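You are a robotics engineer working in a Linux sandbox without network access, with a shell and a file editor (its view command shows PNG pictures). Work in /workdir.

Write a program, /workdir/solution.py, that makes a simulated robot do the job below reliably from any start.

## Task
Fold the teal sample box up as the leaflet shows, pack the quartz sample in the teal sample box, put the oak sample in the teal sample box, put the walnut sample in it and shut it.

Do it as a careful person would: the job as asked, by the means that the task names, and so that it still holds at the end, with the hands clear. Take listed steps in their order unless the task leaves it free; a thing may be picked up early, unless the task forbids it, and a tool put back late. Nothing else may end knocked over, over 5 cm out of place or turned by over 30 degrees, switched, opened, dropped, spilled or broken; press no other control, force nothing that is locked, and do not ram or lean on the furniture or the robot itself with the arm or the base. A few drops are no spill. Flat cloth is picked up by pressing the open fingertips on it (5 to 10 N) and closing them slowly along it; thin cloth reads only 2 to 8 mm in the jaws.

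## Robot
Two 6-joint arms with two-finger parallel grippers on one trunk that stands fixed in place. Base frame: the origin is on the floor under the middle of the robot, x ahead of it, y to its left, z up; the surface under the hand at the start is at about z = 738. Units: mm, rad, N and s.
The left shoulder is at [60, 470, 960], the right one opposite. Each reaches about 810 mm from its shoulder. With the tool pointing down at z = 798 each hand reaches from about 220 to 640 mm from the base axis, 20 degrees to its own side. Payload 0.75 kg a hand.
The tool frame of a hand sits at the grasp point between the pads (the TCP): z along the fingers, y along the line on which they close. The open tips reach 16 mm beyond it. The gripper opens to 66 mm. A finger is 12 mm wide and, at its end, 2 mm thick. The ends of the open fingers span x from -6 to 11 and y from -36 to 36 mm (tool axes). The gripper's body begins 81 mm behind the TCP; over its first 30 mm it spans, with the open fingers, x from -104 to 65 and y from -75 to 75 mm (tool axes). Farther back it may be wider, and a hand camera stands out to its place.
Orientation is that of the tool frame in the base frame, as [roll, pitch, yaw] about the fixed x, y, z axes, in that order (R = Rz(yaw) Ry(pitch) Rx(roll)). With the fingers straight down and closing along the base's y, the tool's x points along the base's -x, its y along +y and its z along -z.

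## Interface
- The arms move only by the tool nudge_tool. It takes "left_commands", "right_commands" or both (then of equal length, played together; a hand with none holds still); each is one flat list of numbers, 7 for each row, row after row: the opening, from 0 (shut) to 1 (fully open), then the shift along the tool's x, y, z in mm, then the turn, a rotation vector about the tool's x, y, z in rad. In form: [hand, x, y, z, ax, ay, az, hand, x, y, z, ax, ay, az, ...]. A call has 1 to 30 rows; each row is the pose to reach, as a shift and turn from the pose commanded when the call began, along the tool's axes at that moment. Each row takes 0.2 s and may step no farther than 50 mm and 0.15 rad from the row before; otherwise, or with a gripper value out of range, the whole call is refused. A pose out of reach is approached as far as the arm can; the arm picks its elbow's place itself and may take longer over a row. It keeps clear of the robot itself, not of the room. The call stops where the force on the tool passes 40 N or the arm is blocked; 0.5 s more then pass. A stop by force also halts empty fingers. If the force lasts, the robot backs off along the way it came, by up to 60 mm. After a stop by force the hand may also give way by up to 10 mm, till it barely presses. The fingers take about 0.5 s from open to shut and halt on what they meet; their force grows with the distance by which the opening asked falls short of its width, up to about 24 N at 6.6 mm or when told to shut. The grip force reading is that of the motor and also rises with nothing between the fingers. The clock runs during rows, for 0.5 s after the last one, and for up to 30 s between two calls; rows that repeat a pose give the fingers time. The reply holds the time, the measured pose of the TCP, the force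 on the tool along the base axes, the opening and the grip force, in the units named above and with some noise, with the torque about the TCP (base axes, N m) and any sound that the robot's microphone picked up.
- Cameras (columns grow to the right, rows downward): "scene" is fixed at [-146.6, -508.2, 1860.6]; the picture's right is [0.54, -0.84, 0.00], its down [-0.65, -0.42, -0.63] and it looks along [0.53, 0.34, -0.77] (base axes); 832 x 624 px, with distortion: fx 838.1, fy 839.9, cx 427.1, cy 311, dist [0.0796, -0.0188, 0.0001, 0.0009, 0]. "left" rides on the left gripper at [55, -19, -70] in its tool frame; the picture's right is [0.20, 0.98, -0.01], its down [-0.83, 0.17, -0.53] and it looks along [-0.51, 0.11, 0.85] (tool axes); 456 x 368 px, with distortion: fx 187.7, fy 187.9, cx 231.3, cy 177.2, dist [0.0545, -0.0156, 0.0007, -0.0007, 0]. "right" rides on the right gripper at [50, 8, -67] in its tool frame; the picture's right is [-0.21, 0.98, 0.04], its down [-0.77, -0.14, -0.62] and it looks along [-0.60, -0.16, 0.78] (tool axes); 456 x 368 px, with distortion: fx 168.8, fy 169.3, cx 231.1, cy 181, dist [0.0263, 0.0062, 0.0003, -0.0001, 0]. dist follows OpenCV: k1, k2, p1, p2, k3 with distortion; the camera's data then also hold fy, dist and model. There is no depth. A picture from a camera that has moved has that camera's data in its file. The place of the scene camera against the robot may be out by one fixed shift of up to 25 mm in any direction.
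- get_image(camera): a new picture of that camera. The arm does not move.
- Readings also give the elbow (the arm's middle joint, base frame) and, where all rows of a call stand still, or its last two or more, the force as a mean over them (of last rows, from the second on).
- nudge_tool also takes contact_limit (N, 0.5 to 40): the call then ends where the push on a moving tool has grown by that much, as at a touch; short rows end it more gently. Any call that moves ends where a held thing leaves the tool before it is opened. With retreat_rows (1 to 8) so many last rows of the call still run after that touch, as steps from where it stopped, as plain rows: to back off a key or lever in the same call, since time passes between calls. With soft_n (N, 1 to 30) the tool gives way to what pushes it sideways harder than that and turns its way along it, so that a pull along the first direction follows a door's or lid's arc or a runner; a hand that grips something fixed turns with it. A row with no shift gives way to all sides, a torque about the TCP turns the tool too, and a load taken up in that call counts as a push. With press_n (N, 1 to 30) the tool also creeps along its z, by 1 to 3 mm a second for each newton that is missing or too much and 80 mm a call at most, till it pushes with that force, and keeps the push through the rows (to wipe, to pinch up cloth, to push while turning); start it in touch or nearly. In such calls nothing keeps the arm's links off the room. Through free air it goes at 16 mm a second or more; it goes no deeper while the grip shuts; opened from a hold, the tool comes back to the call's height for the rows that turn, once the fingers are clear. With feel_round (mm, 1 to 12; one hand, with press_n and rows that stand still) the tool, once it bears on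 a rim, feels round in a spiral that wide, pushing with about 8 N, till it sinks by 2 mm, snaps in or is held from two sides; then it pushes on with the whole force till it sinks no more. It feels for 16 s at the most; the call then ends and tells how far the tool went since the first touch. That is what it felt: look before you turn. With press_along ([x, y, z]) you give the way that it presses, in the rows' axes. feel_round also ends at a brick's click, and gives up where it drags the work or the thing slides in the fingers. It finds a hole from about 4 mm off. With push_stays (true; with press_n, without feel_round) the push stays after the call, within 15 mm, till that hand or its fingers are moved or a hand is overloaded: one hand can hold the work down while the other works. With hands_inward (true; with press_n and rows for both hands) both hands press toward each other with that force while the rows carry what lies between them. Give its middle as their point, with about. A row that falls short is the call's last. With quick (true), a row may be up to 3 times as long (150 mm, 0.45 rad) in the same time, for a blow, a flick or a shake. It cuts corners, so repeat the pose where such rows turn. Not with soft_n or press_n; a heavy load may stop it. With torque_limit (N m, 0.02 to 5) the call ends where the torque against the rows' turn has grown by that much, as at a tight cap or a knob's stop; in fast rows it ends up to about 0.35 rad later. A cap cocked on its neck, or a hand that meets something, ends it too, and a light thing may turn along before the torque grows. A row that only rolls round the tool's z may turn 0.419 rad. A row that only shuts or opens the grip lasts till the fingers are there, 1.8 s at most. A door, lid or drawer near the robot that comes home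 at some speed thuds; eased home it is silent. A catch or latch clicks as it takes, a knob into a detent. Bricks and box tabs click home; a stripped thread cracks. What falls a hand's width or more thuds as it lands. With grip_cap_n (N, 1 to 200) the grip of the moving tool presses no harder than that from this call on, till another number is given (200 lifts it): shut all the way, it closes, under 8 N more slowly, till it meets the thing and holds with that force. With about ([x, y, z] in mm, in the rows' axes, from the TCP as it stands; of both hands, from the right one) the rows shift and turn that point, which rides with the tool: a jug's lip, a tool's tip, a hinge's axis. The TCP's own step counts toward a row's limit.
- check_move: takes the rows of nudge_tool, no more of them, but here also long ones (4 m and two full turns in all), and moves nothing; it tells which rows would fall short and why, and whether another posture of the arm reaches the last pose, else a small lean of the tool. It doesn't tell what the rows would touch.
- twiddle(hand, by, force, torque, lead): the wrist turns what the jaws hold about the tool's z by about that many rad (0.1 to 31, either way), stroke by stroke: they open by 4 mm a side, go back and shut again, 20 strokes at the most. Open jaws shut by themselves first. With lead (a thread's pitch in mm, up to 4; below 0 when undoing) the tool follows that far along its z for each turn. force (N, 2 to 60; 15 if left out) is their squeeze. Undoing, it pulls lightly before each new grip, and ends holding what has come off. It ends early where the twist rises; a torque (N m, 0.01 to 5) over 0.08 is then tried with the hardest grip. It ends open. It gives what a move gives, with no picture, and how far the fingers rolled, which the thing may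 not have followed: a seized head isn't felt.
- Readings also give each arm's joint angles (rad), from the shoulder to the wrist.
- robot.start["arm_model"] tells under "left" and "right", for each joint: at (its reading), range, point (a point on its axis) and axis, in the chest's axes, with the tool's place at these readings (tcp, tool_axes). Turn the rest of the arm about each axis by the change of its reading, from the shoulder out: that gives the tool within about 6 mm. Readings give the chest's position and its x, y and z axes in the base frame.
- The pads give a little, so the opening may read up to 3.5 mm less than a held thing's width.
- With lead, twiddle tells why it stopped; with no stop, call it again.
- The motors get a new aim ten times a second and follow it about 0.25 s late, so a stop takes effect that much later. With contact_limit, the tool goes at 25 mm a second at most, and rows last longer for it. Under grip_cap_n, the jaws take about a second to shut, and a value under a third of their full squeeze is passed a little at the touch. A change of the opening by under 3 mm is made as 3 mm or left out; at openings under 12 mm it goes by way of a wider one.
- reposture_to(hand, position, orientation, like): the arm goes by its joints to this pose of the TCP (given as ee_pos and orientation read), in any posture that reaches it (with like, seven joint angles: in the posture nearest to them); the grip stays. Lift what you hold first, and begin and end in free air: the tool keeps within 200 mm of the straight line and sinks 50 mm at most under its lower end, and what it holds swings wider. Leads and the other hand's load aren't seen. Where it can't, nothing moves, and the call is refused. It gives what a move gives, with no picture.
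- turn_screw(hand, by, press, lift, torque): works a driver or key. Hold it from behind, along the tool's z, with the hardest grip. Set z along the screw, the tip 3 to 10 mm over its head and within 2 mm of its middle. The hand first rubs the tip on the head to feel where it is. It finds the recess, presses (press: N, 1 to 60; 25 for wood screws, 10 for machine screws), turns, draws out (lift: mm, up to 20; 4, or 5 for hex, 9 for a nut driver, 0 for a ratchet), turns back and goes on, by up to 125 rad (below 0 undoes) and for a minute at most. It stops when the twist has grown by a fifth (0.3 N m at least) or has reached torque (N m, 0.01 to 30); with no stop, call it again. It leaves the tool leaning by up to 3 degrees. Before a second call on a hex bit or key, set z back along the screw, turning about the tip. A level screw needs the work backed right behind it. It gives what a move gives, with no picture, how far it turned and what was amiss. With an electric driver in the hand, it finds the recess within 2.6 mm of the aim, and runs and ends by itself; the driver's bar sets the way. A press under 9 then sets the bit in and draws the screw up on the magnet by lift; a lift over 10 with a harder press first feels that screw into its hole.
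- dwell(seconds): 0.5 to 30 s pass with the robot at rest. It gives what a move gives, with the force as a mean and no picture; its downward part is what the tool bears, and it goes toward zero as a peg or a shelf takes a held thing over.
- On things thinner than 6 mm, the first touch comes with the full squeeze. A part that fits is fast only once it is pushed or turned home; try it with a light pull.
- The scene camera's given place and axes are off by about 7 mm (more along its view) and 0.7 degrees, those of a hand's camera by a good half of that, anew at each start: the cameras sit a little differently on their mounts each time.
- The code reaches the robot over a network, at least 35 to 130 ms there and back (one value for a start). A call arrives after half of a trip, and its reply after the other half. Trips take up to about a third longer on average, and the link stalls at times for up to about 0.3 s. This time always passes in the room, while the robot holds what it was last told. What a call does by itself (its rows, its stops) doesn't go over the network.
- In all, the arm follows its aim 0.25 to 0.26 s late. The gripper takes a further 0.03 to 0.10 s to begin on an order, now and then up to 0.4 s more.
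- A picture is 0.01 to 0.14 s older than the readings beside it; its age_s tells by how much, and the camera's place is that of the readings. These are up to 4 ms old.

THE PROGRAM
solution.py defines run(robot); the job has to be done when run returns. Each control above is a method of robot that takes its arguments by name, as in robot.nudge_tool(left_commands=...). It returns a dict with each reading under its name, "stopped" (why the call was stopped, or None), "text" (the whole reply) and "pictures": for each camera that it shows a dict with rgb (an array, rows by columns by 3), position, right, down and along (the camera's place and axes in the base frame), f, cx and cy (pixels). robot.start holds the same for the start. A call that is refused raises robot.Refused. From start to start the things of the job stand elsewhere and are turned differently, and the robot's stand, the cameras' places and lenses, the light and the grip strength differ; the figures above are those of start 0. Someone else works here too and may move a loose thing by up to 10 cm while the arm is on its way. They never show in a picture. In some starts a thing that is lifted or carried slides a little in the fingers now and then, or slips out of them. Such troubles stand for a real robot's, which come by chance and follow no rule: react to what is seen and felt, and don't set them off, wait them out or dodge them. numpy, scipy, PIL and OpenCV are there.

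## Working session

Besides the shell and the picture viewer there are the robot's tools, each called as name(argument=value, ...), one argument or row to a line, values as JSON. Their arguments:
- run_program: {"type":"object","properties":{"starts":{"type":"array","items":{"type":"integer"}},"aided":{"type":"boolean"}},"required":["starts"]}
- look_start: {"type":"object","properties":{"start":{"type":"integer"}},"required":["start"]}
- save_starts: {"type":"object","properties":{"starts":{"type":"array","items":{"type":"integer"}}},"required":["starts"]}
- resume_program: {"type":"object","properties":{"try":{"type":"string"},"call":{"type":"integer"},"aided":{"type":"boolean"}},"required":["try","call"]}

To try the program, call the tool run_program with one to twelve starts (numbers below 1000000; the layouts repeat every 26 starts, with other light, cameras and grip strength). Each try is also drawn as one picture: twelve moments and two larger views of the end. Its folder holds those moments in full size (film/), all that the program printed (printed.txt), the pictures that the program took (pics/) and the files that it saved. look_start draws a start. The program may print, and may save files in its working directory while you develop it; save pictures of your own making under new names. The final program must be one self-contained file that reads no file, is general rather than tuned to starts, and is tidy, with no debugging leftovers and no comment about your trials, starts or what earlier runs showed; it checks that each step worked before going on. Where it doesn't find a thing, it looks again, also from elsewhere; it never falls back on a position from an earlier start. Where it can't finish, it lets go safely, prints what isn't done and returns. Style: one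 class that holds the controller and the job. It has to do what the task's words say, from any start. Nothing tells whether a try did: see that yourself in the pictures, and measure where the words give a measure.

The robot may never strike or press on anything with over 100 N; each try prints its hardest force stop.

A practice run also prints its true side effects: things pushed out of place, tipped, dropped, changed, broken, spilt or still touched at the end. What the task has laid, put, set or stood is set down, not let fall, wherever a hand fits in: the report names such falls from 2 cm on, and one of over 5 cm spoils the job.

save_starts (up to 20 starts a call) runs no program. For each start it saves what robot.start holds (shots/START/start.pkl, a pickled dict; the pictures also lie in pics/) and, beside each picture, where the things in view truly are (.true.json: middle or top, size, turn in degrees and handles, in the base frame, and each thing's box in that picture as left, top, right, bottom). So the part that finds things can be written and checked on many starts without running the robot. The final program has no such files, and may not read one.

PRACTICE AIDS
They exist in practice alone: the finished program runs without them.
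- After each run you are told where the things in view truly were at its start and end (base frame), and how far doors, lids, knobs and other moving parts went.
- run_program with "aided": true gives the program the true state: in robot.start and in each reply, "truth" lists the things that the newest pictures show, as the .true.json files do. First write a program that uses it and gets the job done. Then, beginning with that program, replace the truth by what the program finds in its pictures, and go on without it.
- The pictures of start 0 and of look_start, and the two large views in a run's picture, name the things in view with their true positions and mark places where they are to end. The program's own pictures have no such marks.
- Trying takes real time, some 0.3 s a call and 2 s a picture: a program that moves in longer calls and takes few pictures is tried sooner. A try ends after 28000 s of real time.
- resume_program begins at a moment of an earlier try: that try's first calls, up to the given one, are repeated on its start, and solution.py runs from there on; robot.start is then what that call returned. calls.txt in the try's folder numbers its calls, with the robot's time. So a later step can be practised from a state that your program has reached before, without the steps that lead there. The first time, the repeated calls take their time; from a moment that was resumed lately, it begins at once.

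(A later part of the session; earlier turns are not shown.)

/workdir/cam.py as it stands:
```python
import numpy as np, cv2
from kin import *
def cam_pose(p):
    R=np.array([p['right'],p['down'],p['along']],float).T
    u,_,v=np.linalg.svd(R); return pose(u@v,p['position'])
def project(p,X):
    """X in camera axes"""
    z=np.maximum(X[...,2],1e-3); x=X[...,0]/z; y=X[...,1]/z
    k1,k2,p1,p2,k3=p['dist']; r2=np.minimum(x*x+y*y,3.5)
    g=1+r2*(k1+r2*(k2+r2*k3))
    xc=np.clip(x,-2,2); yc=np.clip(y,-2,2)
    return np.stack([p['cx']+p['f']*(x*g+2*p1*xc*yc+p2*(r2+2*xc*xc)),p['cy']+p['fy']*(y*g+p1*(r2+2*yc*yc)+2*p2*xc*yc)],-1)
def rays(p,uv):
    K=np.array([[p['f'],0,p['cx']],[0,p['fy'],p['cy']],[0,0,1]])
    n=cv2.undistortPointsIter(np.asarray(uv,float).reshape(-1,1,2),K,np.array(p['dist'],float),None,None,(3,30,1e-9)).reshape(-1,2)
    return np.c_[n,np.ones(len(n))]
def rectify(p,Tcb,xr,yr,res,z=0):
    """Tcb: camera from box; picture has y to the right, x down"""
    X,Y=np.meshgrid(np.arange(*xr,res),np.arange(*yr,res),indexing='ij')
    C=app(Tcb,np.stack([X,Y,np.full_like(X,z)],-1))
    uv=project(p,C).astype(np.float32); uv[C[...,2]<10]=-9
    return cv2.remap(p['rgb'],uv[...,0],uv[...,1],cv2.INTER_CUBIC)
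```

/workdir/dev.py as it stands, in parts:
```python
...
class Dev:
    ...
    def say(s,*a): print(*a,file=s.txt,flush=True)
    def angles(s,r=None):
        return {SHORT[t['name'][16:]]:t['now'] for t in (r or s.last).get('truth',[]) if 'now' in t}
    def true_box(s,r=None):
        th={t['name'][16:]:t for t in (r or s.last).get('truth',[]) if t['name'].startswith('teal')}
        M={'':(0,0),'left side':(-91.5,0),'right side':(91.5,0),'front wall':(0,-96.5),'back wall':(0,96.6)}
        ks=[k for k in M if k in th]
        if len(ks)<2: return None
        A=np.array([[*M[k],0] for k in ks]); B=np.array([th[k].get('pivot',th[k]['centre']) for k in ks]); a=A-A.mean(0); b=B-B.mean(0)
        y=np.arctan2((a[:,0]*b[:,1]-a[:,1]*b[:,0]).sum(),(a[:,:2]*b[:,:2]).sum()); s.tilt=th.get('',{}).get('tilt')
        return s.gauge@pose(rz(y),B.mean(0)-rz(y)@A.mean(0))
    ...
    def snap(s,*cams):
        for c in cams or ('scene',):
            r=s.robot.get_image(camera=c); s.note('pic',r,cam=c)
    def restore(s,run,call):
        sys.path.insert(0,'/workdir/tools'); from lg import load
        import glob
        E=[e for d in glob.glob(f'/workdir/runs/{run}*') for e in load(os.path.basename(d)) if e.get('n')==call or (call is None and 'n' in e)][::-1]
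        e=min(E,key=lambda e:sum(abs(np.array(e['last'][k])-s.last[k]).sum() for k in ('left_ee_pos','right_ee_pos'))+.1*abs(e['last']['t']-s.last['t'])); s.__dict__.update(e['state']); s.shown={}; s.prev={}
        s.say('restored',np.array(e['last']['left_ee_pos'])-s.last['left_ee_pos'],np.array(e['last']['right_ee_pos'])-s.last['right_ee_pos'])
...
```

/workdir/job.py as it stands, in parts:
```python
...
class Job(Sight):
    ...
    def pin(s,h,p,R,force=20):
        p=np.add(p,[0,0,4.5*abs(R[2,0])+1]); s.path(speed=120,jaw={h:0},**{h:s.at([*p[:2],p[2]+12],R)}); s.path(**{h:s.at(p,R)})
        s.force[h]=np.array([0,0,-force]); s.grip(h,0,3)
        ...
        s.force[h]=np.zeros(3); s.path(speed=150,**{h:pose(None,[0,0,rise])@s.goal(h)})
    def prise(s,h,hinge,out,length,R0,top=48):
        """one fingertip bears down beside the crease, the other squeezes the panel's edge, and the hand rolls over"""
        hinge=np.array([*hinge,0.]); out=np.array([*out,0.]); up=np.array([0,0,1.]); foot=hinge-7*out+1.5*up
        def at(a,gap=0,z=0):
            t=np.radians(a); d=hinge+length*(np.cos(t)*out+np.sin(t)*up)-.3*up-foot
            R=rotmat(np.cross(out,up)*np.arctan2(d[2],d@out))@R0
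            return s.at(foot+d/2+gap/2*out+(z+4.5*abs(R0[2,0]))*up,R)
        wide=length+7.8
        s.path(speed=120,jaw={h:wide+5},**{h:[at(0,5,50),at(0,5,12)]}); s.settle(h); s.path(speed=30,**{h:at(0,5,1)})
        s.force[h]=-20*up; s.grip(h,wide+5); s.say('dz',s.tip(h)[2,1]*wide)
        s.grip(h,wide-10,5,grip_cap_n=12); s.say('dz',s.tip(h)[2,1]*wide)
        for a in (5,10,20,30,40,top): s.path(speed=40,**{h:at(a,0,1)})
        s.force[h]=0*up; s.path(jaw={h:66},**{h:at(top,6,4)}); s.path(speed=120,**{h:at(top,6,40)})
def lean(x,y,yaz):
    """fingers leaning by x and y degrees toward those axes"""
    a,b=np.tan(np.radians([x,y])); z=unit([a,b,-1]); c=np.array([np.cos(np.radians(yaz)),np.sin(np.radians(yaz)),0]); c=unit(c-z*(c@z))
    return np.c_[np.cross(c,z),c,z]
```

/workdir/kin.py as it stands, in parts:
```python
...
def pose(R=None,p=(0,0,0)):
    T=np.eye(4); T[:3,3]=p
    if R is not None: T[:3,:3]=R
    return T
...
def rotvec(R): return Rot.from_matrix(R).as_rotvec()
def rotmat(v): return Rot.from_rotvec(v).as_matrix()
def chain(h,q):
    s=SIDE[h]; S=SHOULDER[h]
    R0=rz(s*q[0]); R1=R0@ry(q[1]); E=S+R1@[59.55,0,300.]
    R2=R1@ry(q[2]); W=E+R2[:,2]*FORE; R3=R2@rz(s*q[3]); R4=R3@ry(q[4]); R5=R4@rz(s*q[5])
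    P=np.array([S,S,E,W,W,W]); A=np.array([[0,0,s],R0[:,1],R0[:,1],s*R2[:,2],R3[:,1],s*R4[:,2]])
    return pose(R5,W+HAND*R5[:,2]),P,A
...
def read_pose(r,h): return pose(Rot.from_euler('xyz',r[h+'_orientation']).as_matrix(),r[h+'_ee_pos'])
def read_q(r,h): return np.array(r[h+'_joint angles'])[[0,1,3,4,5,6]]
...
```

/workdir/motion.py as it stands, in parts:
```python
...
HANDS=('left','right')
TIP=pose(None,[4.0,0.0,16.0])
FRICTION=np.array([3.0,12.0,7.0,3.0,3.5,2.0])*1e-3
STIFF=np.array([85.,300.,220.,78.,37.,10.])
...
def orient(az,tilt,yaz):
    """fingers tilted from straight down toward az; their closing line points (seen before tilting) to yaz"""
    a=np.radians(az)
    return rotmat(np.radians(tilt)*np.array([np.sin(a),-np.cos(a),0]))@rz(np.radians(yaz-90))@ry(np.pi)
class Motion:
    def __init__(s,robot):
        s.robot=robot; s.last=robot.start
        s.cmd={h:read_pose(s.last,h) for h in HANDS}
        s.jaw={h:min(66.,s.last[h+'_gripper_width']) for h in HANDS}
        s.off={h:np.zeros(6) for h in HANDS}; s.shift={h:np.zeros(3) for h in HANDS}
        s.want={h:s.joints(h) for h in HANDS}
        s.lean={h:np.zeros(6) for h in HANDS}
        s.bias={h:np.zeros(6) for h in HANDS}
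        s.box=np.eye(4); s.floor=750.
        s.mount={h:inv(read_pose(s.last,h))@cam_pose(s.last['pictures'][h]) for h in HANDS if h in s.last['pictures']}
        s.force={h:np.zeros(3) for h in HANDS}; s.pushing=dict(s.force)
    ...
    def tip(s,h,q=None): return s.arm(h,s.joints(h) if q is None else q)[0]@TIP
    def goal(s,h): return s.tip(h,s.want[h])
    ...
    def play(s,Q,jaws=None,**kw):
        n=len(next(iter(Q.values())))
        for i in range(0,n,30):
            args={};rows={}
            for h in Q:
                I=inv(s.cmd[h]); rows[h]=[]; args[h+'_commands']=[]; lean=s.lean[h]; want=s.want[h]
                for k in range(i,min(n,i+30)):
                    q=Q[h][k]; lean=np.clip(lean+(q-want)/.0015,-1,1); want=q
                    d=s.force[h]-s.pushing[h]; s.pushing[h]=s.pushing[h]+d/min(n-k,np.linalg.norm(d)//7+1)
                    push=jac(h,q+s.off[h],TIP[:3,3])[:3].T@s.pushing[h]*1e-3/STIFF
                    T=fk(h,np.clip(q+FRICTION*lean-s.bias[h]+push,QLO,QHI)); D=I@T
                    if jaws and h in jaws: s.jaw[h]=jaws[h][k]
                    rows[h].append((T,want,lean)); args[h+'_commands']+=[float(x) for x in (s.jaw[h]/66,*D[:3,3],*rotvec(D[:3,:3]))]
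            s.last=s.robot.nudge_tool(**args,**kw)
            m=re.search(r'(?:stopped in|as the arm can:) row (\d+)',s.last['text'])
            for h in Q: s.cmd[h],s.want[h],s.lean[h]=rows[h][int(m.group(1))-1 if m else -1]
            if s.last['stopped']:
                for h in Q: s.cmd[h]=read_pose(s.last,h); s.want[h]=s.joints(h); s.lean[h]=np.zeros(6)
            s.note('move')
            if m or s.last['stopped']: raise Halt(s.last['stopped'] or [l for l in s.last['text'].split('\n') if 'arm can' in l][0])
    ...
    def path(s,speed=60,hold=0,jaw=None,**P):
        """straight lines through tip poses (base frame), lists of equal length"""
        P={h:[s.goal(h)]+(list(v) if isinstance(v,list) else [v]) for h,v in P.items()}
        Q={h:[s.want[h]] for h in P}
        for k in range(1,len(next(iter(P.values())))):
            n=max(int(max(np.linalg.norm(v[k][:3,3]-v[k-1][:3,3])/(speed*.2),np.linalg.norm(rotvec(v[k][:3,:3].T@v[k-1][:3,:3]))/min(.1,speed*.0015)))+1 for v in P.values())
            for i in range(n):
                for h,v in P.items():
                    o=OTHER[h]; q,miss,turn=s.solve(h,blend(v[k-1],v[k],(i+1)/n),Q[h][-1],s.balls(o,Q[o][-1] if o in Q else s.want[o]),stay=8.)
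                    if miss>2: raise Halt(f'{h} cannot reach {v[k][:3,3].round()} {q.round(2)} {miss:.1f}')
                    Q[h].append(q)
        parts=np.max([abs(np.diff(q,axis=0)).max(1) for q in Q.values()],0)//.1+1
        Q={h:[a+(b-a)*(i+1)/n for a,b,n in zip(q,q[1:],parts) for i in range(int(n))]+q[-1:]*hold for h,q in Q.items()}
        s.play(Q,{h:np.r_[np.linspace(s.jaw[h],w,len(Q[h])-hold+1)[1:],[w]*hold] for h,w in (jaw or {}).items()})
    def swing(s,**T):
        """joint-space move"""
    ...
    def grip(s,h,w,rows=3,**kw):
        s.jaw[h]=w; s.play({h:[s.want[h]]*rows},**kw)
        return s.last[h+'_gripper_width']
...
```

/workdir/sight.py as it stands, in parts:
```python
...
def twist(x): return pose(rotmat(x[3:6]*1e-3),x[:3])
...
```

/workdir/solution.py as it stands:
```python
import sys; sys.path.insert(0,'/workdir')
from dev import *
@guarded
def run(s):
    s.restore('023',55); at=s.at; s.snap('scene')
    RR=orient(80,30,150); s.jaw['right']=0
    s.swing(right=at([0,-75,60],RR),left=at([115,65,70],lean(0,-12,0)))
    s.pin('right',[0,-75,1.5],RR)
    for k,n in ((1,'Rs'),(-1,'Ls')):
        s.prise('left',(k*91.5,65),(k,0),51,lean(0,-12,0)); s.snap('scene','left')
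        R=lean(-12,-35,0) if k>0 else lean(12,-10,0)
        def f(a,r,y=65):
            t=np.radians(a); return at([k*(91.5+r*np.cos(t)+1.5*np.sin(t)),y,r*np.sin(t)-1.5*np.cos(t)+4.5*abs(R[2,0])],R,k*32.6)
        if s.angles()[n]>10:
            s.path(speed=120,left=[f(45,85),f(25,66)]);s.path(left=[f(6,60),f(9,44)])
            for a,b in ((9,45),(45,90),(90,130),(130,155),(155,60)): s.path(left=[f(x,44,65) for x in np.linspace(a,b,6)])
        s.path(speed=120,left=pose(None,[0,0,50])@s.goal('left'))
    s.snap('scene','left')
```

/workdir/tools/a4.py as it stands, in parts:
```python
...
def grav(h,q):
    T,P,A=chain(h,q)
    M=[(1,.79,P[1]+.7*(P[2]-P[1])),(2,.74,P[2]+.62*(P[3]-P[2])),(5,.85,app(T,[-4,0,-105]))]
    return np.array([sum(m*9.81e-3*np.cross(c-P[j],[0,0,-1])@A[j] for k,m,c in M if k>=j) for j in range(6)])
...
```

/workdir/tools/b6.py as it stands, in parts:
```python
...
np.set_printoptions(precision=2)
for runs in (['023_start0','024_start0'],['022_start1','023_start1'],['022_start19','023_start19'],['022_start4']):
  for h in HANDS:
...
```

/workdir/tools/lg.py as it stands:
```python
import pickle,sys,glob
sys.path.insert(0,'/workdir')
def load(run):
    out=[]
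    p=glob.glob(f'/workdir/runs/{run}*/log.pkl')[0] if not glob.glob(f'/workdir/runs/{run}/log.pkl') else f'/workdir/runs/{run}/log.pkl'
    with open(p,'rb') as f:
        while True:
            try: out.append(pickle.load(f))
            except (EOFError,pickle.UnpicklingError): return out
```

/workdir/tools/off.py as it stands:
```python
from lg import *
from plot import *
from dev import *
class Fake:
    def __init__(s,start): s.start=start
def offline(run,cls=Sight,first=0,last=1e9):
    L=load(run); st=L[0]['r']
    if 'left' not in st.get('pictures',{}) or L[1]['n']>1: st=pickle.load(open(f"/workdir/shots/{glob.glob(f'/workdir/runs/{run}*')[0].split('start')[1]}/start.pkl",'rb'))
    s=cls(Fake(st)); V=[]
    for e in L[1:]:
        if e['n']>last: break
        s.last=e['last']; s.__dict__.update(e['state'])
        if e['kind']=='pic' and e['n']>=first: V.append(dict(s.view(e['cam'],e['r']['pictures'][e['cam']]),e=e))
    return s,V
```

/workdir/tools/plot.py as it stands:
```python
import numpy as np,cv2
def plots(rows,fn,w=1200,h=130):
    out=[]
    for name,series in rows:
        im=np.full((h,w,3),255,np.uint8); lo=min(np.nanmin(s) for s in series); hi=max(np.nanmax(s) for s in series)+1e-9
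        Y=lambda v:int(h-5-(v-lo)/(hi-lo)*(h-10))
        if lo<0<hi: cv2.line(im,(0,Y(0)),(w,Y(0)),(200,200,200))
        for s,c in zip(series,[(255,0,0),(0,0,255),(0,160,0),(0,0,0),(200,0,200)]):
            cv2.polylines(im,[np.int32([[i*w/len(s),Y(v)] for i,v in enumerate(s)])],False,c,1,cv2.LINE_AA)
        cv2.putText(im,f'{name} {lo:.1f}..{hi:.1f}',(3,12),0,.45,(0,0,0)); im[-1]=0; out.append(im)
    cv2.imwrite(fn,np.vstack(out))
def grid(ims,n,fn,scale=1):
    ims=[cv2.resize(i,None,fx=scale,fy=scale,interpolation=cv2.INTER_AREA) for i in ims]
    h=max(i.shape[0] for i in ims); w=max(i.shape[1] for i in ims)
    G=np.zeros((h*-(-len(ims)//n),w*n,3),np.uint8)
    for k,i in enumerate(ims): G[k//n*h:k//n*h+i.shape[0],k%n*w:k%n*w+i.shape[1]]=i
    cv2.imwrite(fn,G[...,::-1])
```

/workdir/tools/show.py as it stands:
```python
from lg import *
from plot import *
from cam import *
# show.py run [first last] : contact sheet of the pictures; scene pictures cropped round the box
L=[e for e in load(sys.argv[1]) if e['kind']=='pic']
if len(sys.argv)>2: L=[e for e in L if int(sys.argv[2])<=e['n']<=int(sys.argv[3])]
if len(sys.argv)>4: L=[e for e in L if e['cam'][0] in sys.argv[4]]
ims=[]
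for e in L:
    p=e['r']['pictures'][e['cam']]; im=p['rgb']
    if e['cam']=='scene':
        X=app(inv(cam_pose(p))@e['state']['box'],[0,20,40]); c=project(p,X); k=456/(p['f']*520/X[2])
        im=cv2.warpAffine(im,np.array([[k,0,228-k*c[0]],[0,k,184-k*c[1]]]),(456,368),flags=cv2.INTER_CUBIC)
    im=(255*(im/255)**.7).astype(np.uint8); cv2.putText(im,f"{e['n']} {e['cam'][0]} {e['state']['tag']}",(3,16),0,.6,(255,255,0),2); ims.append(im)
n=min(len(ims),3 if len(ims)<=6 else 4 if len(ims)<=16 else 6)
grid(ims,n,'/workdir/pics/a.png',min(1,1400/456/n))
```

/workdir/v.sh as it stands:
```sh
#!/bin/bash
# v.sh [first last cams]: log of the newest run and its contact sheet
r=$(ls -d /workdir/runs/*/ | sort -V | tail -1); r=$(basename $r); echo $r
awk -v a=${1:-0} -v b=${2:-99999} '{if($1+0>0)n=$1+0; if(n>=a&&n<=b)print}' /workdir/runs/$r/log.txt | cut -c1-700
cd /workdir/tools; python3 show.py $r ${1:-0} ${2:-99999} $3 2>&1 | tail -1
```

resume_program(
  try="023_start0",
  call=55,
  aided=true,
)

```text
start 0: the program ran to its end; ended at 135 s after 45 calls; force stops 0; side effects: sample box is still touched; picture: runs/025_start0/film.png
truly, at the start (base frame, mm): teal sample box middle [460.0, -36.0, 739.0], turned 7.0 degrees; quartz sample middle [502.0, -336.0, 748.0], turned 19.0 degrees; teal sample box inside top [460.0, -34.0, 741.0], turned 7.0 degrees; oak sample middle [687.0, -310.0, 748.0], turned -41.0 degrees; walnut sample middle [656.0, -417.0, 748.0], turned -167.0 degrees; teal sample box left back ear middle [330.0, 72.0, 739.0], turned to 0.0 degrees (shut 90.0, open 0.0); teal sample box back wall middle [446.0, 86.0, 739.0], turned to -0.0 degrees (shut 90.0, open 0.0); teal sample box left side middle [343.0, -49.0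, 739.0], turned to 0.0 degrees (shut 90.0, open 0.0); teal sample box left lid wing middle [326.0, 193.0, 739.0], turned to 0.0 degrees (shut 90.0, open 0.0); teal sample box lid middle [433.0, 202.0, 739.0], turned to 0.0 degrees (shut 90.0, open 0.0); teal sample box right back ear middle [562.0, 99.0, 739.0], turned to 0.0 degrees (shut 90.0, open 0.0); teal sample box inner wall middle [480.0, -214.0, 739.0], turned to 0.0 degrees (shut 90.0, open 0.0); teal sample box left front ear middle [357.0, -171.0, 739.0], turned to -0.0 degrees (shut 90.0, open 0.0); teal sample box wall top middle [477.0, -186.0, 739.0], turned to -0.0 degrees (shut 90.0, open 0.0); teal sample box right side middle [576.0, -22.0, 739.0], turned to 0.0 degrees (shut 90.0, open 0.0); teal sample box front wall middle [474.0, -157.0, 739.0], turned to -0.0 degrees (shut 90.0, open 0.0)
truly, at the end (base frame, mm): teal sample box middle [419.0, 30.0, 739.0], turned 2.0 degrees; quartz sample middle [502.0, -336.0, 748.0], turned 19.0 degrees; teal sample box inside top [419.0, 32.0, 741.0], turned 2.0 degrees; oak sample middle [687.0, -310.0, 748.0], turned -41.0 degrees; walnut sample middle [656.0, -417.0, 748.0], turned -167.0 degrees; teal sample box front wall middle [423.0, -92.0, 739.0], turned to 0.1 degrees (shut 90.0, open 0.0); teal sample box wall top middle [424.0, -121.0, 740.0], turned to 0.2 degrees (shut 90.0, open 0.0); teal sample box inner wall middle [425.0, -150.0, 740.0], turned to -0.0 degrees (shut 90.0, open 0.0); teal sample box right front ear middle [540.0, -89.0, 739.0], turned to 0.0 degrees (shut 90.0, open 0.0); teal sample box left front ear middle [306.0, -97.0, 740.0], turned to 1.2 degrees (shut 90.0, open 0.0); teal sample box left back ear middle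 [298.0, 148.0, 740.0], turned to 0.4 degrees (shut 90.0, open 0.0); teal sample box right side middle [536.0, 34.0, 739.0], turned to 0.1 degrees (shut 90.0, open 0.0); teal sample box left side middle [302.0, 26.0, 739.0], turned to 0.0 degrees (shut 90.0, open 0.0); teal sample box back wall middle [415.0, 152.0, 739.0], turned to 0.0 degrees (shut 90.0, open 0.0); teal sample box left lid wing middle [304.0, 269.0, 739.0], turned to 0.1 degrees (shut 90.0, open 0.0); teal sample box lid middle [411.0, 269.0, 739.0], turned to -0.0 degrees (shut 90.0, open 0.0)
truly, parts that move: teal sample box left back ear turns from 90 (shut) to 0 (open) degrees: 0 at the start, 0 to 0.4 on the way, 0.4 at the end; teal sample box back wall turns from 90 (shut) to 0 (open) degrees: -0 at the start, -0 to -0 on the way, 0 at the end; teal sample box left side turns from 90 (shut) to 0 (open) degrees: 0 at the start, -0.7 to 0 on the way, 0 at the end; teal sample box left lid wing turns from 90 (shut) to 0 (open) degrees: 0 at the start, 0 to 0.1 on the way, 0.1 at the end; teal sample box lid turns from 90 (shut) to 0 (open) degrees: 0 at the start, 0 to 0 on the way, -0 at the end; teal sample box right back ear turns from 90 (shut) to 0 (open) degrees: 0 at the start, 0 to 0 on the way, 0 at the end; teal sample box inner wall turns from 90 (shut) to 0 (open) degrees: 0 at the start, 0 to 0 on the way, -0 at the end; teal sample box left front ear turns from 90 (shut) to 0 (open) degrees: -0 at the start, -0 to 1.2 on the way, 1.2 at the end
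```

```bash
cd /workdir && ./v.sh
```

```text
025_start0
restored [-0.1 -0.2 -0.1] [-0.2 -0.1 -0.1]
57  L(115 61 67.8|-0 -4 -2|w66 F15) R(0 -77 56.3|0 -2 -4|w0 F3)
58  R(1 -75 12.4|1 0 -4|w0 F6)
59  R(2 -73 5.7|2 2 1|w0 F9)
60 
61  L(115 61 10.2|-1 -4 -3|w66 F14)
66  L(118 62 10.3|2 -3 8|w66 F14)
67  L(116 64 1.4|0 -1 -1|w65 F21)
dz -1.9763698904062372
68  L(113 64 1.2|-3 -1 -1|w56 F21)
dz -2.650585173936051
69  L(110 67 2.7|-4 2 -2|w52 F19) R(1 -74 4.9|1 1 0|w0 F21) Rs=3 bx=-3 byaw=1
70  L(109 68 4.6|-4 3 -2|w52 F19) Rs=7
71  L(103 70 8.1|-8 5 -3|w48 F17) Rs=0 bx=-5
72  L(101 71 11.5|-9 6 -4|w48 F15)
73  L(98 71 14.4|-9 6 -4|w48 F15)
74  L(96 71 16.5|-9 6 -5|w48 F13)
75  L(104 66 27.0|-4 1 3|w66 F4)
76  L(105 65 65.6|-3 0 5|w66 F9)
79  L(106 65 112.9|-2 -0 2|w66 F5)
80  L(-114 65 19.2|2 -0 6|w66 F3)
85  L(-115 65 4.8|1 -0 2|w66 F4)
86  L(-116 66 2.8|0 1 0|w65 F17)
dz 1.2806003028001118
87  L(-124 66 2.1|-8 1 -0|w49 F21) Lfe=1
dz 0.8892916876899835
88  L(-123 66 3.5|-9 1 -1|w48 F21)
89  L(-122 66 5.1|-9 1 -2|w47 F25)
90  L(-121 66 8.7|-9 1 -3|w46 F25)
91  L(-118 65 11.6|-8 0 -4|w45 F30)
92  L(-116 65 14.8|-8 0 -4|w44 F32)
93  L(-112 63 16.8|-7 -2 -5|w43 F34)
94  L(-112 63 26.0|-4 -2 1|w66 F3)
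95  L(-113 63 57.6|-5 -2 -3|w66 F11)
98  L(-110 65 108.6|-2 -0 -2|w66 F5)
```

```bash
cd /workdir && cat > tools/b7.py <<'E'
from off import *
from a4 import grav
from scipy.optimize import least_squares
for runs in (['023_start0','024_start0','025_start0'],['022_start1','023_start1'],['022_start19','023_start19']):
  for h in HANDS:
    D=[]; T0=read_pose(load(runs[0])[0]['r'],h)
    for run in runs:
      prev=None
      for e in load(run):
        if e['kind']!='move': continue
        S=e['state']; q=read_q(e['last'],h)
        if prev is not None and abs(prev-q).max()<.003: continue
        prev=q
        if fk(h,q)[2,3]>795: D.append((S['cmd'][h],q,read_pose(e['last'],h),S['lean'][h],grav(h,q),jac(h,q)))
    def f(x,m):
        x=x*m; E=T0@twist(x)@inv(T0); r=[]
        for C,q,T,l,g,J in D:
            C=E@C; d=x[6:12]*l; d[1:3]+=x[12:14]*g[1:3]+x[14:16]*l[1:3]*(g[1:3]-[6,3.4])
            r.append((np.r_[C[:3,3]-T[:3,3],rotvec(C[:3,:3]@T[:3,:3].T)]-J@d*1e-3)*np.repeat([1,200],3))
        return np.ravel(r)
    print(runs[0],h,len(D),'nominal',rotvec(T0[:3,:3].T@ry(np.pi))*1e3)
    for m in ([0]*6+[1]*6+[0]*4,[0]*6+[1]*10,[1]*16):
        R=least_squares(f,np.zeros(16),args=(np.array(m),),loss='soft_l1'); print('  ',(R.x*m)[np.array(m)>0],R.fun.reshape(-1,6).std(0))
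E
cd tools; python3 b7.py
```

```text
023_start0 left 27 nominal [14.6 -7.  -5.6]
   [ 2.3 12.7  7.   0.2  2.4  2.3] [1.6 1.4 2.5 1.2 1.1 0.7]
   [ 2.   9.7  6.1  1.1  4.2  2.8 -0.8 -0.4  1.9  0.6] [1.5 1.4 1.4 0.9 0.8 0.7]
   [ -0.4   0.   -8.6  17.6 -12.1  -0.8   1.6  11.7   5.5   1.5   3.6   3.2  -2.4  -2.1   1.7  -0.9] [1.3 1.  1.2 0.6 0.7 0.7]
023_start0 right 18 nominal [ -5.6 -14.    1.6]
   [2.8 9.  6.  2.7 3.5 2. ] [0.8 1.1 2.2 1.  0.6 0.4]
   [ 2.7 12.9  6.8  2.2  3.   1.8 -1.2  0.2  0.9 -2.5] [0.7 0.9 0.8 0.6 0.6 0.4]
   [ -0.5   0.6  -3.9  -4.  -11.    0.4   2.8  12.2   6.8   1.7   3.6   1.8  -1.9  -2.    1.3  -2.5] [0.7 0.8 0.6 0.4 0.4 0.4]
022_start1 left 23 nominal [15.6 -9.9 -6.7]
   [ 3.2  7.8  7.7 -1.4  2.5  3.2] [0.9 0.9 1.  0.8 0.6 0.7]
   [ 2.7  8.6  7.4 -2.2  1.5  2.6 -0.1 -0.8  0.9 -0.8] [0.8 0.9 1.  0.7 0.5 0.7]
   [ 0.1  0.4 -7.5 14.5 -7.3 -0.3  2.6 11.2  7.   0.7  2.3  3.7 -1.8 -1.4  1.8 -1.3] [0.8 0.5 0.7 0.5 0.3 0.6]
022_start1 right 23 nominal [ -3.6 -16.    0.6]
   [2.1 7.8 7.6 6.1 3.6 3.2] [0.9 1.6 2.4 1.3 0.8 0.6]
   [ 2.1 11.7  6.9  5.7  2.   3.5 -1.4 -0.2  1.2 -2.5] [1.2 1.1 0.9 0.8 0.6 0.6]
   [ -0.2   0.3  -5.4   0.4 -15.8   0.7   2.8  11.2   5.9   2.3   2.    3.5  -2.3  -1.8   1.2  -1.3] [0.6 0.4 0.6 0.4 0.4 0.5]
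022_start19 left 23 nominal [ 17.6 -11.   -3.7]
   [1.7 8.7 7.2 1.3 1.1 2.5] [0.9 1.1 1.8 0.9 1.  0.6]
   [ 1.2 13.2  6.4  1.1  1.3  2.2  0.4 -1.2  4.7  2.1] [0.7 0.9 1.5 0.9 0.9 0.6]
   [ -0.5  -1.  -11.5  20.  -13.6  -0.2   1.1  11.7   6.9   3.3   2.6   3.3  -2.5  -2.2   2.1   1.2] [0.6 0.5 0.9 0.6 0.5 0.6]
022_start19 right 23 nominal [ -1.6 -12.   -0.4]
   [2.3 9.7 9.6 4.5 4.6 2.8] [0.9 1.1 2.6 1.2 0.9 0.5]
   [ 2.  11.6  7.   3.2  2.9  2.2 -1.6 -0.2  1.9  2. ] [0.9 0.7 0.9 0.6 0.5 0.5]
   [ -1.1  -0.   -3.3   0.4 -10.1  -1.1   2.2  11.5   6.9   2.4   3.2   1.8  -2.3  -1.6   1.6   1.1] [0.8 0.6 0.7 0.5 0.5 0.5]
```

```bash
cd /workdir && cat > tools/b8.py <<'E'
from off import *
from a4 import grav
from scipy.optimize import least_squares
A=[]
for runs in (['023_start0','024_start0','025_start0'],['022_start1','023_start1'],['022_start19','023_start19'],['022_start4']):
  for h in HANDS:
    D=[]; r0=load(runs[0])[0]['r']; T0=read_pose(r0,h); q0=read_q(r0,h)
    for run in runs:
      prev=None
      for e in load(run):
        if e['kind']!='move': continue
        S=e['state']; q=read_q(e['last'],h)
        if prev is not None and abs(prev-q).max()<.003: continue
        big=prev is None or abs(prev-q).max()>.4; prev=q
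        if fk(h,q)[2,3]>795: D.append((S['cmd'][h],q,read_pose(e['last'],h),S['lean'][h],grav(h,q),jac(h,q),big))
    A.append((h,T0,q0,grav(h,q0),D))
def f(x):
    r=[]
    for h,T0,q0,g0,D in A:
        sag=np.r_[0,x[6:10],0]; E=fk(h,q0-sag*g0*1e-3*x[14])@inv(fk(h,q0))
        for C,q,T,l,g,J,big in D:
            C=E@C; d=(x[:6]+np.r_[0,x[10:14],0]*abs(g))*l*(1+x[15]*big)-sag*g
            r.append((np.r_[C[:3,3]-T[:3,3],rotvec(C[:3,:3]@T[:3,:3].T)]-J@d*1e-3)*np.repeat([1,200],3))
    return np.ravel(r)
R=least_squares(f,np.r_[np.ones(15),0],loss='soft_l1'); np.set_printoptions(precision=2); print(R.x,R.fun.reshape(-1,6).std(0),np.median(abs(R.fun.reshape(-1,6)),0))
E
cd tools; python3 b8.py
```

```text
[ 2.42  2.29  9.92  1.17  3.03  3.01  2.42  2.17  8.51  4.32  1.64 -0.89  1.55  1.64  0.77 -0.06] [0.96 0.73 0.86 0.48 0.54 0.61] [0.58 0.44 0.45 0.32 0.36 0.39]
```

```bash
cd /workdir && python3 - <<'E'
t=open('/workdir/motion.py').read()
t=t.replace("FRICTION=np.array([3.0,12.0,7.0,3.0,3.5,2.0])*1e-3","""FRICTION=np.array([2.4,2.3,7.0,2.0,3.2,2.5])*1e-3
DRAG=np.array([0,1.64,0,0,1.,0])*1e-3
SAG=np.array([0,2.4,2.2,8.5,4.3,0])*1e-3
def gravity(h,q):
    T,P,A=chain(h,q); M=[(1,.79,P[1]+.7*(P[2]-P[1])),(2,.74,P[2]+.62*(P[3]-P[2])),(5,.85,app(T,[-4,0,-105]))]
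    return sum(m*9.81e-3*(np.cross(c-P,[0,0,-1])*A).sum(1)*(np.arange(6)<=k) for k,m,c in M)""")
t=t.replace("        s.cmd={h:read_pose(s.last,h) for h in HANDS}\n","")
t=t.replace("        s.lean={h:","        s.cmd={h:fk(h,q-.77*SAG*gravity(h,q)) for h,q in s.want.items()}\n        s.lean={h:",1)
t=t.replace("T=fk(h,np.clip(q+FRICTION*lean-s.bias[h]+push,QLO,QHI))","g=gravity(h,q); T=fk(h,np.clip(q+(FRICTION+DRAG*abs(g))*lean-SAG*g-s.bias[h]+push,QLO,QHI))")
open('/workdir/motion.py','w').write(t)
t=open('/workdir/job.py').read()
a=t.index("        hinge=np.array([*hinge"); b=t.index("def lean(x")
t=t[:a]+'''        hinge=np.array([*hinge,0.]); out=np.array([*out,0.]); up=np.array([0,0,1.]); foot=hinge-(62-length)*out; sign=np.sign(R0[:,1]@out)
        def at(a,shift=0,z=0,dz=0):
            t=np.radians(a); d=hinge+length*(np.cos(t)*out+np.sin(t)*up)+dz*up-foot
            R=rotmat(np.cross(out,up)*np.arctan2(d[2],d@out))@R0
            return s.at(foot+d/2+shift*out+(z+1.5+4.5*abs(R0[2,0]))*up,R)
        dz=lambda:sign*s.tip(h)[2,1]*62
        s.path(speed=120,jaw={h:66},**{h:[at(0,4,50,-3),at(0,4,12,-3)]}); s.path(speed=30,**{h:[at(0,4,.5,-2.5),at(0,-2,.5,-2.5)]})
        s.force[h]=-26*up; s.path(hold=3,**{h:at(0,-1,0,-.3)}); s.say('dz',dz())
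        s.grip(h,56,4,grip_cap_n=9); s.say('dz',dz())
        for a in (5,10,15,20,30,40,top): s.path(speed=40,**{h:at(a,0,0,-.3)})
        s.force[h]=0*up; s.path(jaw={h:66},**{h:at(top,6,4)}); s.path(speed=120,**{h:at(top,6,40)})
'''+t[b:]
open('/workdir/job.py','w').write(t)
E
cat > tools/b5.py <<'E'
from off import *
for k in (0,1,19):
    run=f'023_start{k}'; L=load(run); e=L[-1]
    for h in HANDS:
        q=read_q(L[0]['r'],h); e['state']['cmd'][h]=fk(h,q-.77*SAG*gravity(h,q))@inv(fk(h,q))@e['state']['cmd'][h]
    with open(f'/workdir/runs/{run}/log.pkl','ab') as f: pickle.dump(e,f)
E
(cd tools; python3 b5.py)
sed -i "s/        s.prise('left'/        s.box=s.true_box(); s.prise('left'/" solution.py
```

```text
(no output)
```

resume_program(
  try="023_start0",
  call=55,
  aided=true,
)

```text
start 0: the program ran to its end; ended at 150 s after 41 calls; force stops 1, the hardest at 47 N; side effects: sample box is still touched; picture: runs/026_start0/film.png
truly, at the start (base frame, mm): teal sample box middle [460.0, -36.0, 739.0], turned 7.0 degrees; quartz sample middle [502.0, -336.0, 748.0], turned 19.0 degrees; teal sample box inside top [460.0, -34.0, 741.0], turned 7.0 degrees; oak sample middle [687.0, -310.0, 748.0], turned -41.0 degrees; walnut sample middle [656.0, -417.0, 748.0], turned -167.0 degrees; teal sample box left back ear middle [330.0, 72.0, 739.0], turned to 0.0 degrees (shut 90.0, open 0.0); teal sample box back wall middle [446.0, 86.0, 739.0], turned to -0.0 degrees (shut 90.0, open 0.0); teal sample box left side middle [343.0, -49.0, 739.0], turned to 0.0 degrees (shut 90.0, open 0.0); teal sample box left lid wing middle [326.0, 193.0, 739.0], turned to 0.0 degrees (shut 90.0, open 0.0); teal sample box lid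 middle [433.0, 202.0, 739.0], turned to 0.0 degrees (shut 90.0, open 0.0); teal sample box right back ear middle [562.0, 99.0, 739.0], turned to 0.0 degrees (shut 90.0, open 0.0); teal sample box inner wall middle [480.0, -214.0, 739.0], turned to 0.0 degrees (shut 90.0, open 0.0); teal sample box left front ear middle [357.0, -171.0, 739.0], turned to -0.0 degrees (shut 90.0, open 0.0); teal sample box wall top middle [477.0, -186.0, 739.0], turned to -0.0 degrees (shut 90.0, open 0.0); teal sample box right side middle [576.0, -22.0, 739.0], turned to 0.0 degrees (shut 90.0, open 0.0); teal sample box front wall middle [474.0, -157.0, 739.0], turned to -0.0 degrees (shut 90.0, open 0.0)
truly, at the end (base frame, mm): teal sample box middle [419.0, 29.0, 739.0], turned 1.0 degrees; quartz sample middle [502.0, -336.0, 748.0], turned 19.0 degrees; teal sample box inside top [419.0, 31.0, 741.0], turned 1.0 degrees; oak sample middle [687.0, -310.0, 748.0], turned -41.0 degrees; walnut sample middle [656.0, -417.0, 748.0], turned -167.0 degrees; teal sample box front wall middle [422.0, -93.0, 739.0], turned to 0.0 degrees (shut 90.0, open 0.0); teal sample box left side middle [302.0, 26.0, 740.0], turned to 0.6 degrees (shut 90.0, open 0.0); teal sample box left back ear middle [299.0, 148.0, 740.0], turned to 0.0 degrees (shut 90.0, open 0.0); teal sample box wall top middle [422.0, -122.0, 739.0], turned to 0.2 degrees (shut 90.0, open 0.0); teal sample box inner wall middle [423.0, -150.0, 740.0], turned to -0.0 degrees (shut 90.0, open 0.0); teal sample box back wall middle [416.0, 151.0, 739.0], turned to -0.0 degrees (shut 90.0, open 0.0); teal sample box right front ear middle [538.0, -91.0, 744.0], turned to 0.0 degrees (shut 90.0, open 0.0); teal sample box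 left front ear middle [305.0, -96.0, 740.0], turned to 0.0 degrees (shut 90.0, open 0.0); teal sample box right side middle [536.0, 32.0, 744.0], turned to 10.4 degrees (shut 90.0, open 0.0); teal sample box left lid wing middle [306.0, 269.0, 739.0], turned to 0.1 degrees (shut 90.0, open 0.0); teal sample box lid middle [414.0, 268.0, 739.0], turned to 0.0 degrees (shut 90.0, open 0.0)
truly, parts that move: teal sample box left back ear turns from 90 (shut) to 0 (open) degrees: 0 at the start, 0 to 0 on the way, 0 at the end; teal sample box back wall turns from 90 (shut) to 0 (open) degrees: -0 at the start, -0 to -0 on the way, -0 at the end; teal sample box left side turns from 90 (shut) to 0 (open) degrees: 0 at the start, 0 to 5.2 on the way, 0.6 at the end; teal sample box left lid wing turns from 90 (shut) to 0 (open) degrees: 0 at the start, 0 to 0.1 on the way, 0.1 at the end; teal sample box lid turns from 90 (shut) to 0 (open) degrees: 0 at the start, 0 to 0 on the way, 0 at the end; teal sample box right back ear turns from 90 (shut) to 0 (open) degrees: 0 at the start, 0 to 0 on the way, 0 at the end; teal sample box inner wall turns from 90 (shut) to 0 (open) degrees: 0 at the start, 0 to 0 on the way, -0 at the end; teal sample box left front ear turns from 90 (shut) to 0 (open) degrees: -0 at the start, -0 to -0 on the way, 0 at the end
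```

```bash
cd /workdir && ./v.sh
```

```text
026_start0
restored [-0.1 -0.2 -0.1] [-0.2 -0.1 -0.1]
57  L(116 63 69.2|1 -2 -1|w66 F15) R(-0 -75 59.4|-0 0 -1|w0 F3)
58  R(-0 -74 14.8|-0 1 -2|w0 F7)
59  R(1 -73 6.1|1 2 1|w0 F5)
60 
61  L(116 64 12.7|0 -1 -0|w66 F13)
62  L(113 65 1.8|3 0 0|w66 F20)
63  L(110 67 1.4|-1 2 -1|w64 F23)
dz -1.7359970885203282
64  L(108 67 1.4|-2 2 -1|w62 F15)
dz -2.025121029096239
65  L(106 68 3.0|-5 3 -1|w62 F18) R(1 -73 4.9|0 1 0|w0 F19) Rs=4 bx=-2
66  L(105 69 5.2|-6 4 -2|w61 F18) Rs=9
67  L(104 70 7.7|-7 5 -1|w61 F19) Rs=14 byaw=1
68  L(103 70 9.5|-7 5 -2|w60 F19) Rs=18 bx=-3
69  L(101 71 13.1|-7 6 -2|w58 F23) Rs=27
70  L(96 71 15.4|-9 6 -3|w54 F21) Rs=10
71  L(95 71 17.4|-9 6 -4|w54 F19)
72  L(109 63 28.4|0 -2 3|w66 F8)
73  L(110 65 59.7|1 0 -2|w66 F11)
76  L(120 70 32.0|-0 1 -2|w66 F12)
77  L(103 69 12.8|-0 0 0|w66 F16)
78  L(91 68 36.4|-0 -0 -1|w66 F15)
79  L(61 68 50.6|-0 -0 -1|w66 F14)
80  L(33 66 41.7|0 -2 -0|w66 F12)
81  L(20 68 26.3|0 -1 -1|w66 F2)
82  L(82 68 43.5|-1 -0 -1|w66 F11)
83  L(82 69 95.4|-1 1 1|w66 F6)
84  L(-118 68 13.1|-3 3 0|w66 F3) R(2 -73 4.8|-1 2 0|w0 F22) bx=0 byaw=-0
85  L(-112 64 1.2|-3 -1 -0|w66 F9)
86  L(-113 64 1.5|-2 -1 -1|w66 F23)
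dz -1.012640753227065
87 
dz -0.8281711174335966
88  L(-112 65 3.8|-1 -0 -1|w66 F20) Ls=5
89  L(-108 64 5.4|3 -1 -1|w57 F20) Ls=1
90  L(-107 64 7.3|4 -1 -2|w56 F21)
91  L(-106 64 9.0|4 -1 -2|w55 F24)
92  L(-104 64 12.5|4 -1 -3|w54 F27)
93  L(-101 63 15.7|4 -2 -3|w53 F32)
94  L(-98 63 18.1|5 -2 -3|w51 F36)
95  L(-103 62 22.8|0 0 0|w62 F4) R(2 -72 6.0|-1 2 1|w0 F2) !stopped in row 1 (left hand): the force on the tool passed its limit at 47 N (the readings are from after the stop); the commanded pose is now the measured one
9999 EXC Halt('stopped in row 1 (left hand): the force on the tool passed its limit at 47 N (the readings are from after the stop); the commanded pose is now the measured one') [('run', 10), ('prise', 52), ('path', 117), ('play', 102)]
```

```bash
cd /workdir && python3 - <<'E'
t=open('/workdir/job.py').read()
a=t.index("        s.force[h]=-26*up"); b=t.index("def lean(x")
t=t[:a]+'''        s.force[h]=-26*up; s.path(hold=3,**{h:at(0,-1,0,-1.)})
        s.grip(h,55,3,grip_cap_n=10); s.say('dz',dz())
        s.path(speed=100,**{h:[at(a,-1,1,-1.) for a in np.linspace(0,top,8)[1:]]})
        s.force[h]=0*up; s.path(hold=2,**{h:at(top,2,6)}); s.path(speed=120,jaw={h:66},**{h:at(30,10,30)})
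'''+t[b:]
open('/workdir/job.py','w').write(t)
t=open('/workdir/motion.py').read()
t=t.replace("min(.1,speed*.0015)","min(.125,speed*.0015)").replace("for q in Q.values()],0)//.1+1","for q in Q.values()],0)//.2+1")
open('/workdir/motion.py','w').write(t)
t=open('/workdir/solution.py').read()
t=t.replace("if s.angles()[n]>10:","s.box=s.true_box()\n        if s.angles()[n]>8:").replace("s.path(speed=120,left=[f(45,85),f(25,66)]);s.path(left=[f(6,60),f(9,44)])","s.path(speed=120,left=[f(25,66)]);s.path(left=[f(3,60),f(3,58),f(4,40)])").replace("f(x,44,65)","f(x,40,65)").replace("(9,45)","(4,45)")
open('/workdir/solution.py','w').write(t)
E
```

```text
(no output)
```

resume_program(
  try="023_start0",
  call=55,
  aided=true,
)

```text
start 0: the program ran to its end; ended at 121 s after 27 calls; force stops 0; side effects: sample box is still touched; picture: runs/027_start0/film.png
truly, at the start (base frame, mm): teal sample box middle [460.0, -36.0, 739.0], turned 7.0 degrees; quartz sample middle [502.0, -336.0, 748.0], turned 19.0 degrees; teal sample box inside top [460.0, -34.0, 741.0], turned 7.0 degrees; oak sample middle [687.0, -310.0, 748.0], turned -41.0 degrees; walnut sample middle [656.0, -417.0, 748.0], turned -167.0 degrees; teal sample box left back ear middle [330.0, 72.0, 739.0], turned to 0.0 degrees (shut 90.0, open 0.0); teal sample box back wall middle [446.0, 86.0, 739.0], turned to -0.0 degrees (shut 90.0, open 0.0); teal sample box left side middle [343.0, -49.0, 739.0], turned to 0.0 degrees (shut 90.0, open 0.0); teal sample box left lid wing middle [326.0, 193.0, 739.0], turned to 0.0 degrees (shut 90.0, open 0.0); teal sample box lid middle [433.0, 202.0, 739.0], turned to 0.0 degrees (shut 90.0, open 0.0); teal sample box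 right back ear middle [562.0, 99.0, 739.0], turned to 0.0 degrees (shut 90.0, open 0.0); teal sample box inner wall middle [480.0, -214.0, 739.0], turned to 0.0 degrees (shut 90.0, open 0.0); teal sample box left front ear middle [357.0, -171.0, 739.0], turned to -0.0 degrees (shut 90.0, open 0.0); teal sample box wall top middle [477.0, -186.0, 739.0], turned to -0.0 degrees (shut 90.0, open 0.0); teal sample box right side middle [576.0, -22.0, 739.0], turned to 0.0 degrees (shut 90.0, open 0.0); teal sample box front wall middle [474.0, -157.0, 739.0], turned to -0.0 degrees (shut 90.0, open 0.0)
truly, at the end (base frame, mm): teal sample box middle [419.0, 30.0, 739.0], turned 2.0 degrees; quartz sample middle [502.0, -336.0, 748.0], turned 19.0 degrees; teal sample box inside top [419.0, 31.0, 741.0], turned 2.0 degrees; oak sample middle [687.0, -310.0, 748.0], turned -41.0 degrees; walnut sample middle [656.0, -417.0, 748.0], turned -167.0 degrees; teal sample box front wall middle [422.0, -93.0, 739.0], turned to 0.1 degrees (shut 90.0, open 0.0); teal sample box wall top middle [423.0, -121.0, 740.0], turned to 0.2 degrees (shut 90.0, open 0.0); teal sample box inner wall middle [424.0, -150.0, 740.0], turned to -0.0 degrees (shut 90.0, open 0.0); teal sample box right front ear middle [539.0, -89.0, 739.0], turned to 0.0 degrees (shut 90.0, open 0.0); teal sample box left front ear middle [305.0, -96.0, 739.0], turned to 0.0 degrees (shut 90.0, open 0.0); teal sample box left side middle [302.0, 26.0, 739.0], turned to 0.0 degrees (shut 90.0, open 0.0); teal sample box left back ear middle [298.0, 148.0, 739.0], turned to 0.0 degrees (shut 90.0, open 0.0); teal sample box right side middle [536.0, 33.0, 739.0], turned to 0.0 degrees (shut 90.0, open 0.0);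 teal sample box back wall middle [415.0, 152.0, 739.0], turned to 0.0 degrees (shut 90.0, open 0.0); teal sample box left lid wing middle [305.0, 269.0, 739.0], turned to 0.1 degrees (shut 90.0, open 0.0); teal sample box right back ear middle [532.0, 155.0, 739.0], turned to 0.0 degrees (shut 90.0, open 0.0)
truly, parts that move: teal sample box left back ear turns from 90 (shut) to 0 (open) degrees: 0 at the start, 0 to 0 on the way, 0 at the end; teal sample box back wall turns from 90 (shut) to 0 (open) degrees: -0 at the start, -0 to -0 on the way, 0 at the end; teal sample box left side turns from 90 (shut) to 0 (open) degrees: 0 at the start, 0 to 0.8 on the way, 0 at the end; teal sample box left lid wing turns from 90 (shut) to 0 (open) degrees: 0 at the start, 0 to 0.1 on the way, 0.1 at the end; teal sample box lid turns from 90 (shut) to 0 (open) degrees: 0 at the start, 0 to 0 on the way, -0 at the end; teal sample box right back ear turns from 90 (shut) to 0 (open) degrees: 0 at the start, 0 to 0 on the way, 0 at the end; teal sample box inner wall turns from 90 (shut) to 0 (open) degrees: 0 at the start, 0 to 0 on the way, -0 at the end; teal sample box left front ear turns from 90 (shut) to 0 (open) degrees: -0 at the start, -0 to -0 on the way, 0 at the end
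```

```bash
cd /workdir && ./v.sh
```

```text
027_start0
restored [-0.1 -0.2 -0.1] [-0.2 -0.1 -0.1]
57  L(117 62 69.7|2 -3 -0|w66 F5) R(-1 -75 58.3|-1 -0 -2|w0 F2)
58  R(-0 -74 14.7|-0 1 -2|w0 F8)
59  R(1 -74 6.1|1 1 2|w0 F6)
60 
61  L(116 64 13.3|0 -1 0|w66 F13)
62  L(113 65 1.8|3 0 0|w66 F19) R(1 -74 5.1|1 1 1|w0 F21)
63  L(110 67 1.3|-1 2 -1|w64 F16)
64  L(108 67 1.2|-2 2 -1|w62 F17) bx=-1
dz -2.3994603455732815
65  L(93 72 16.1|-9 7 -6|w52 F19) R(-1 -74 5.0|-1 1 0|w0 F19) bx=-5 byaw=2
66  L(99 68 22.7|-6 3 -5|w55 F6)
67  L(118 65 44.1|0 0 -1|w66 F9)
70  L(125 60 94.5|0 -0 -1|w66 F5) R(1 -75 4.9|-1 0 0|w0 F23) bx=0 byaw=-0
71  L(-117 66 11.8|-1 1 -1|w66 F2)
72  L(-112 65 1.3|-2 0 -0|w66 F9)
73  L(-112 65 1.4|-2 0 -1|w66 F28)
74 
dz -1.6365460756122632
75  L(-98 63 17.7|4 -2 -4|w51 F31)
76  L(-104 65 23.4|1 -0 -4|w55 F5)
77  L(-120 63 45.4|-2 -2 0|w66 F10)
80  L(-120 63 97.2|-2 -2 2|w66 F5)
```

```bash
cd /workdir && python3 - <<'E'
t=open('/workdir/job.py').read()
a=t.index("    def prise"); b=t.index("def lean(x")
t=t[:a]+'''    def finger(s,p,R,out):
        """hand pose that puts the lowest corner of the open finger on the side 'out' at p (box frame)"""
        return s.at(np.add(p,[0,0,4.5*abs(R[2,0])]),R,32.6*np.sign(R[:,1]@out))
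    def push(s,h,F):
        F=s.box[:3,:3]@np.array(F,float); s.force[h]=F; o=OTHER[h]
        if s.force[o][2]: s.force[o]=np.r_[-.5*F[:2],s.force[o][2]]
    def both(s,h,P,**kw):
        o=OTHER[h]; s.path(**kw,**{h:P,o:[s.goal(o)]*len(P)})
    def lift_edge(s,h,hinge,out,length,R,top,push=9):
        """raise a flat panel by pushing a fingertip against its cut edge"""
        hinge=np.array([*hinge,0.]); out=np.array([*out,0.]); up=np.array([0,0,1.])
        way=lambda a:np.cos(np.radians(a))*out+np.sin(np.radians(a))*up
        at=lambda a,r,z=-1:s.finger(hinge+(length+r)*way(a)+z*up,R,out)
        s.path(speed=120,jaw={h:66},**{h:[at(0,7,40),at(0,7,10)]})
        s.path(speed=25,**{h:[at(0,6,1),at(0,4,-2),at(0,0,-2.5)]})
        s.push(h,-push*out-2*up); s.both(h,[at(0,-1,-2)],hold=2)
        steps=np.linspace(0,top,4)
        for a,b in zip(steps,steps[1:]):
            s.push(h,-push*way((a+b)/2)); s.path(speed=40,**{h:[at((a+b)/2,-1),at(b,-1)]})
        s.push(h,0*up); s.both(h,[at(top,0),at(top,10)])
'''+t[b:]
open('/workdir/job.py','w').write(t)
E
cat > solution.py <<'E'
import sys; sys.path.insert(0,'/workdir')
from dev import *
@guarded
def run(s):
    s.restore('023',55); at=s.at; s.snap('scene')
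    RR=orient(80,30,150); s.jaw['right']=0; Y=np.array([0,1,0])
    s.swing(right=at([0,-20,60],RR),left=at([112,130,70],lean(0,-20,90)))
    s.pin('right',[0,-20,1.5],RR)
    for k,n in ((1,'Rs'),(-1,'Ls')):
        s.box=s.true_box()
        if k<0: s.swing(left=at([-112,130,90],lean(0,-20,90))); s.snap('left')
        s.lift_edge('left',(k*112,93),(0,1),58.5,lean(0,-20,90),36); s.snap('scene','left'); s.box=s.true_box()
        R=lean(0,-57,90); w=lambda x,y,z:s.finger([k*x,y,z],R,Y)
        s.path(speed=100,left=w(126,165,15)); s.path(left=[w(126,158,1.5),w(126,150,1),w(126,110,1)]); s.path(left=w(126,94,1),speed=30)
        for a in (15,30,50):
            t=np.radians(a); s.path(left=w(91.5+36*np.cos(t),92,36*np.sin(t)))
        s.snap('scene','left')
        s.path(left=[w(126,94,5),w(126,165,8)]); s.path(speed=120,left=w(126,165,70))
        R=lean(-8,-35,0) if k>0 else lean(12,-10,0)
        def f(a,r,y=75):
            t=np.radians(a); return s.finger([k*(91.5+r*np.cos(t)+1.5*np.sin(t)),y,r*np.sin(t)-1.5*np.cos(t)],R,[k,0,0])
        s.box=s.true_box()
        if s.angles()[n]>8:
            s.swing(left=f(45,85)); s.path(speed=120,left=[f(25,66)]);s.path(left=[f(3,60),f(3,58),f(4,38)])
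            for a,b in ((4,45),(45,90),(90,130),(130,155),(155,60)): s.path(left=[f(x,38) for x in np.linspace(a,b,6)])
        s.path(speed=120,left=pose(None,[0,0,50])@s.goal('left'))
    s.snap('scene','left')
E
```

```text
(no output)
```

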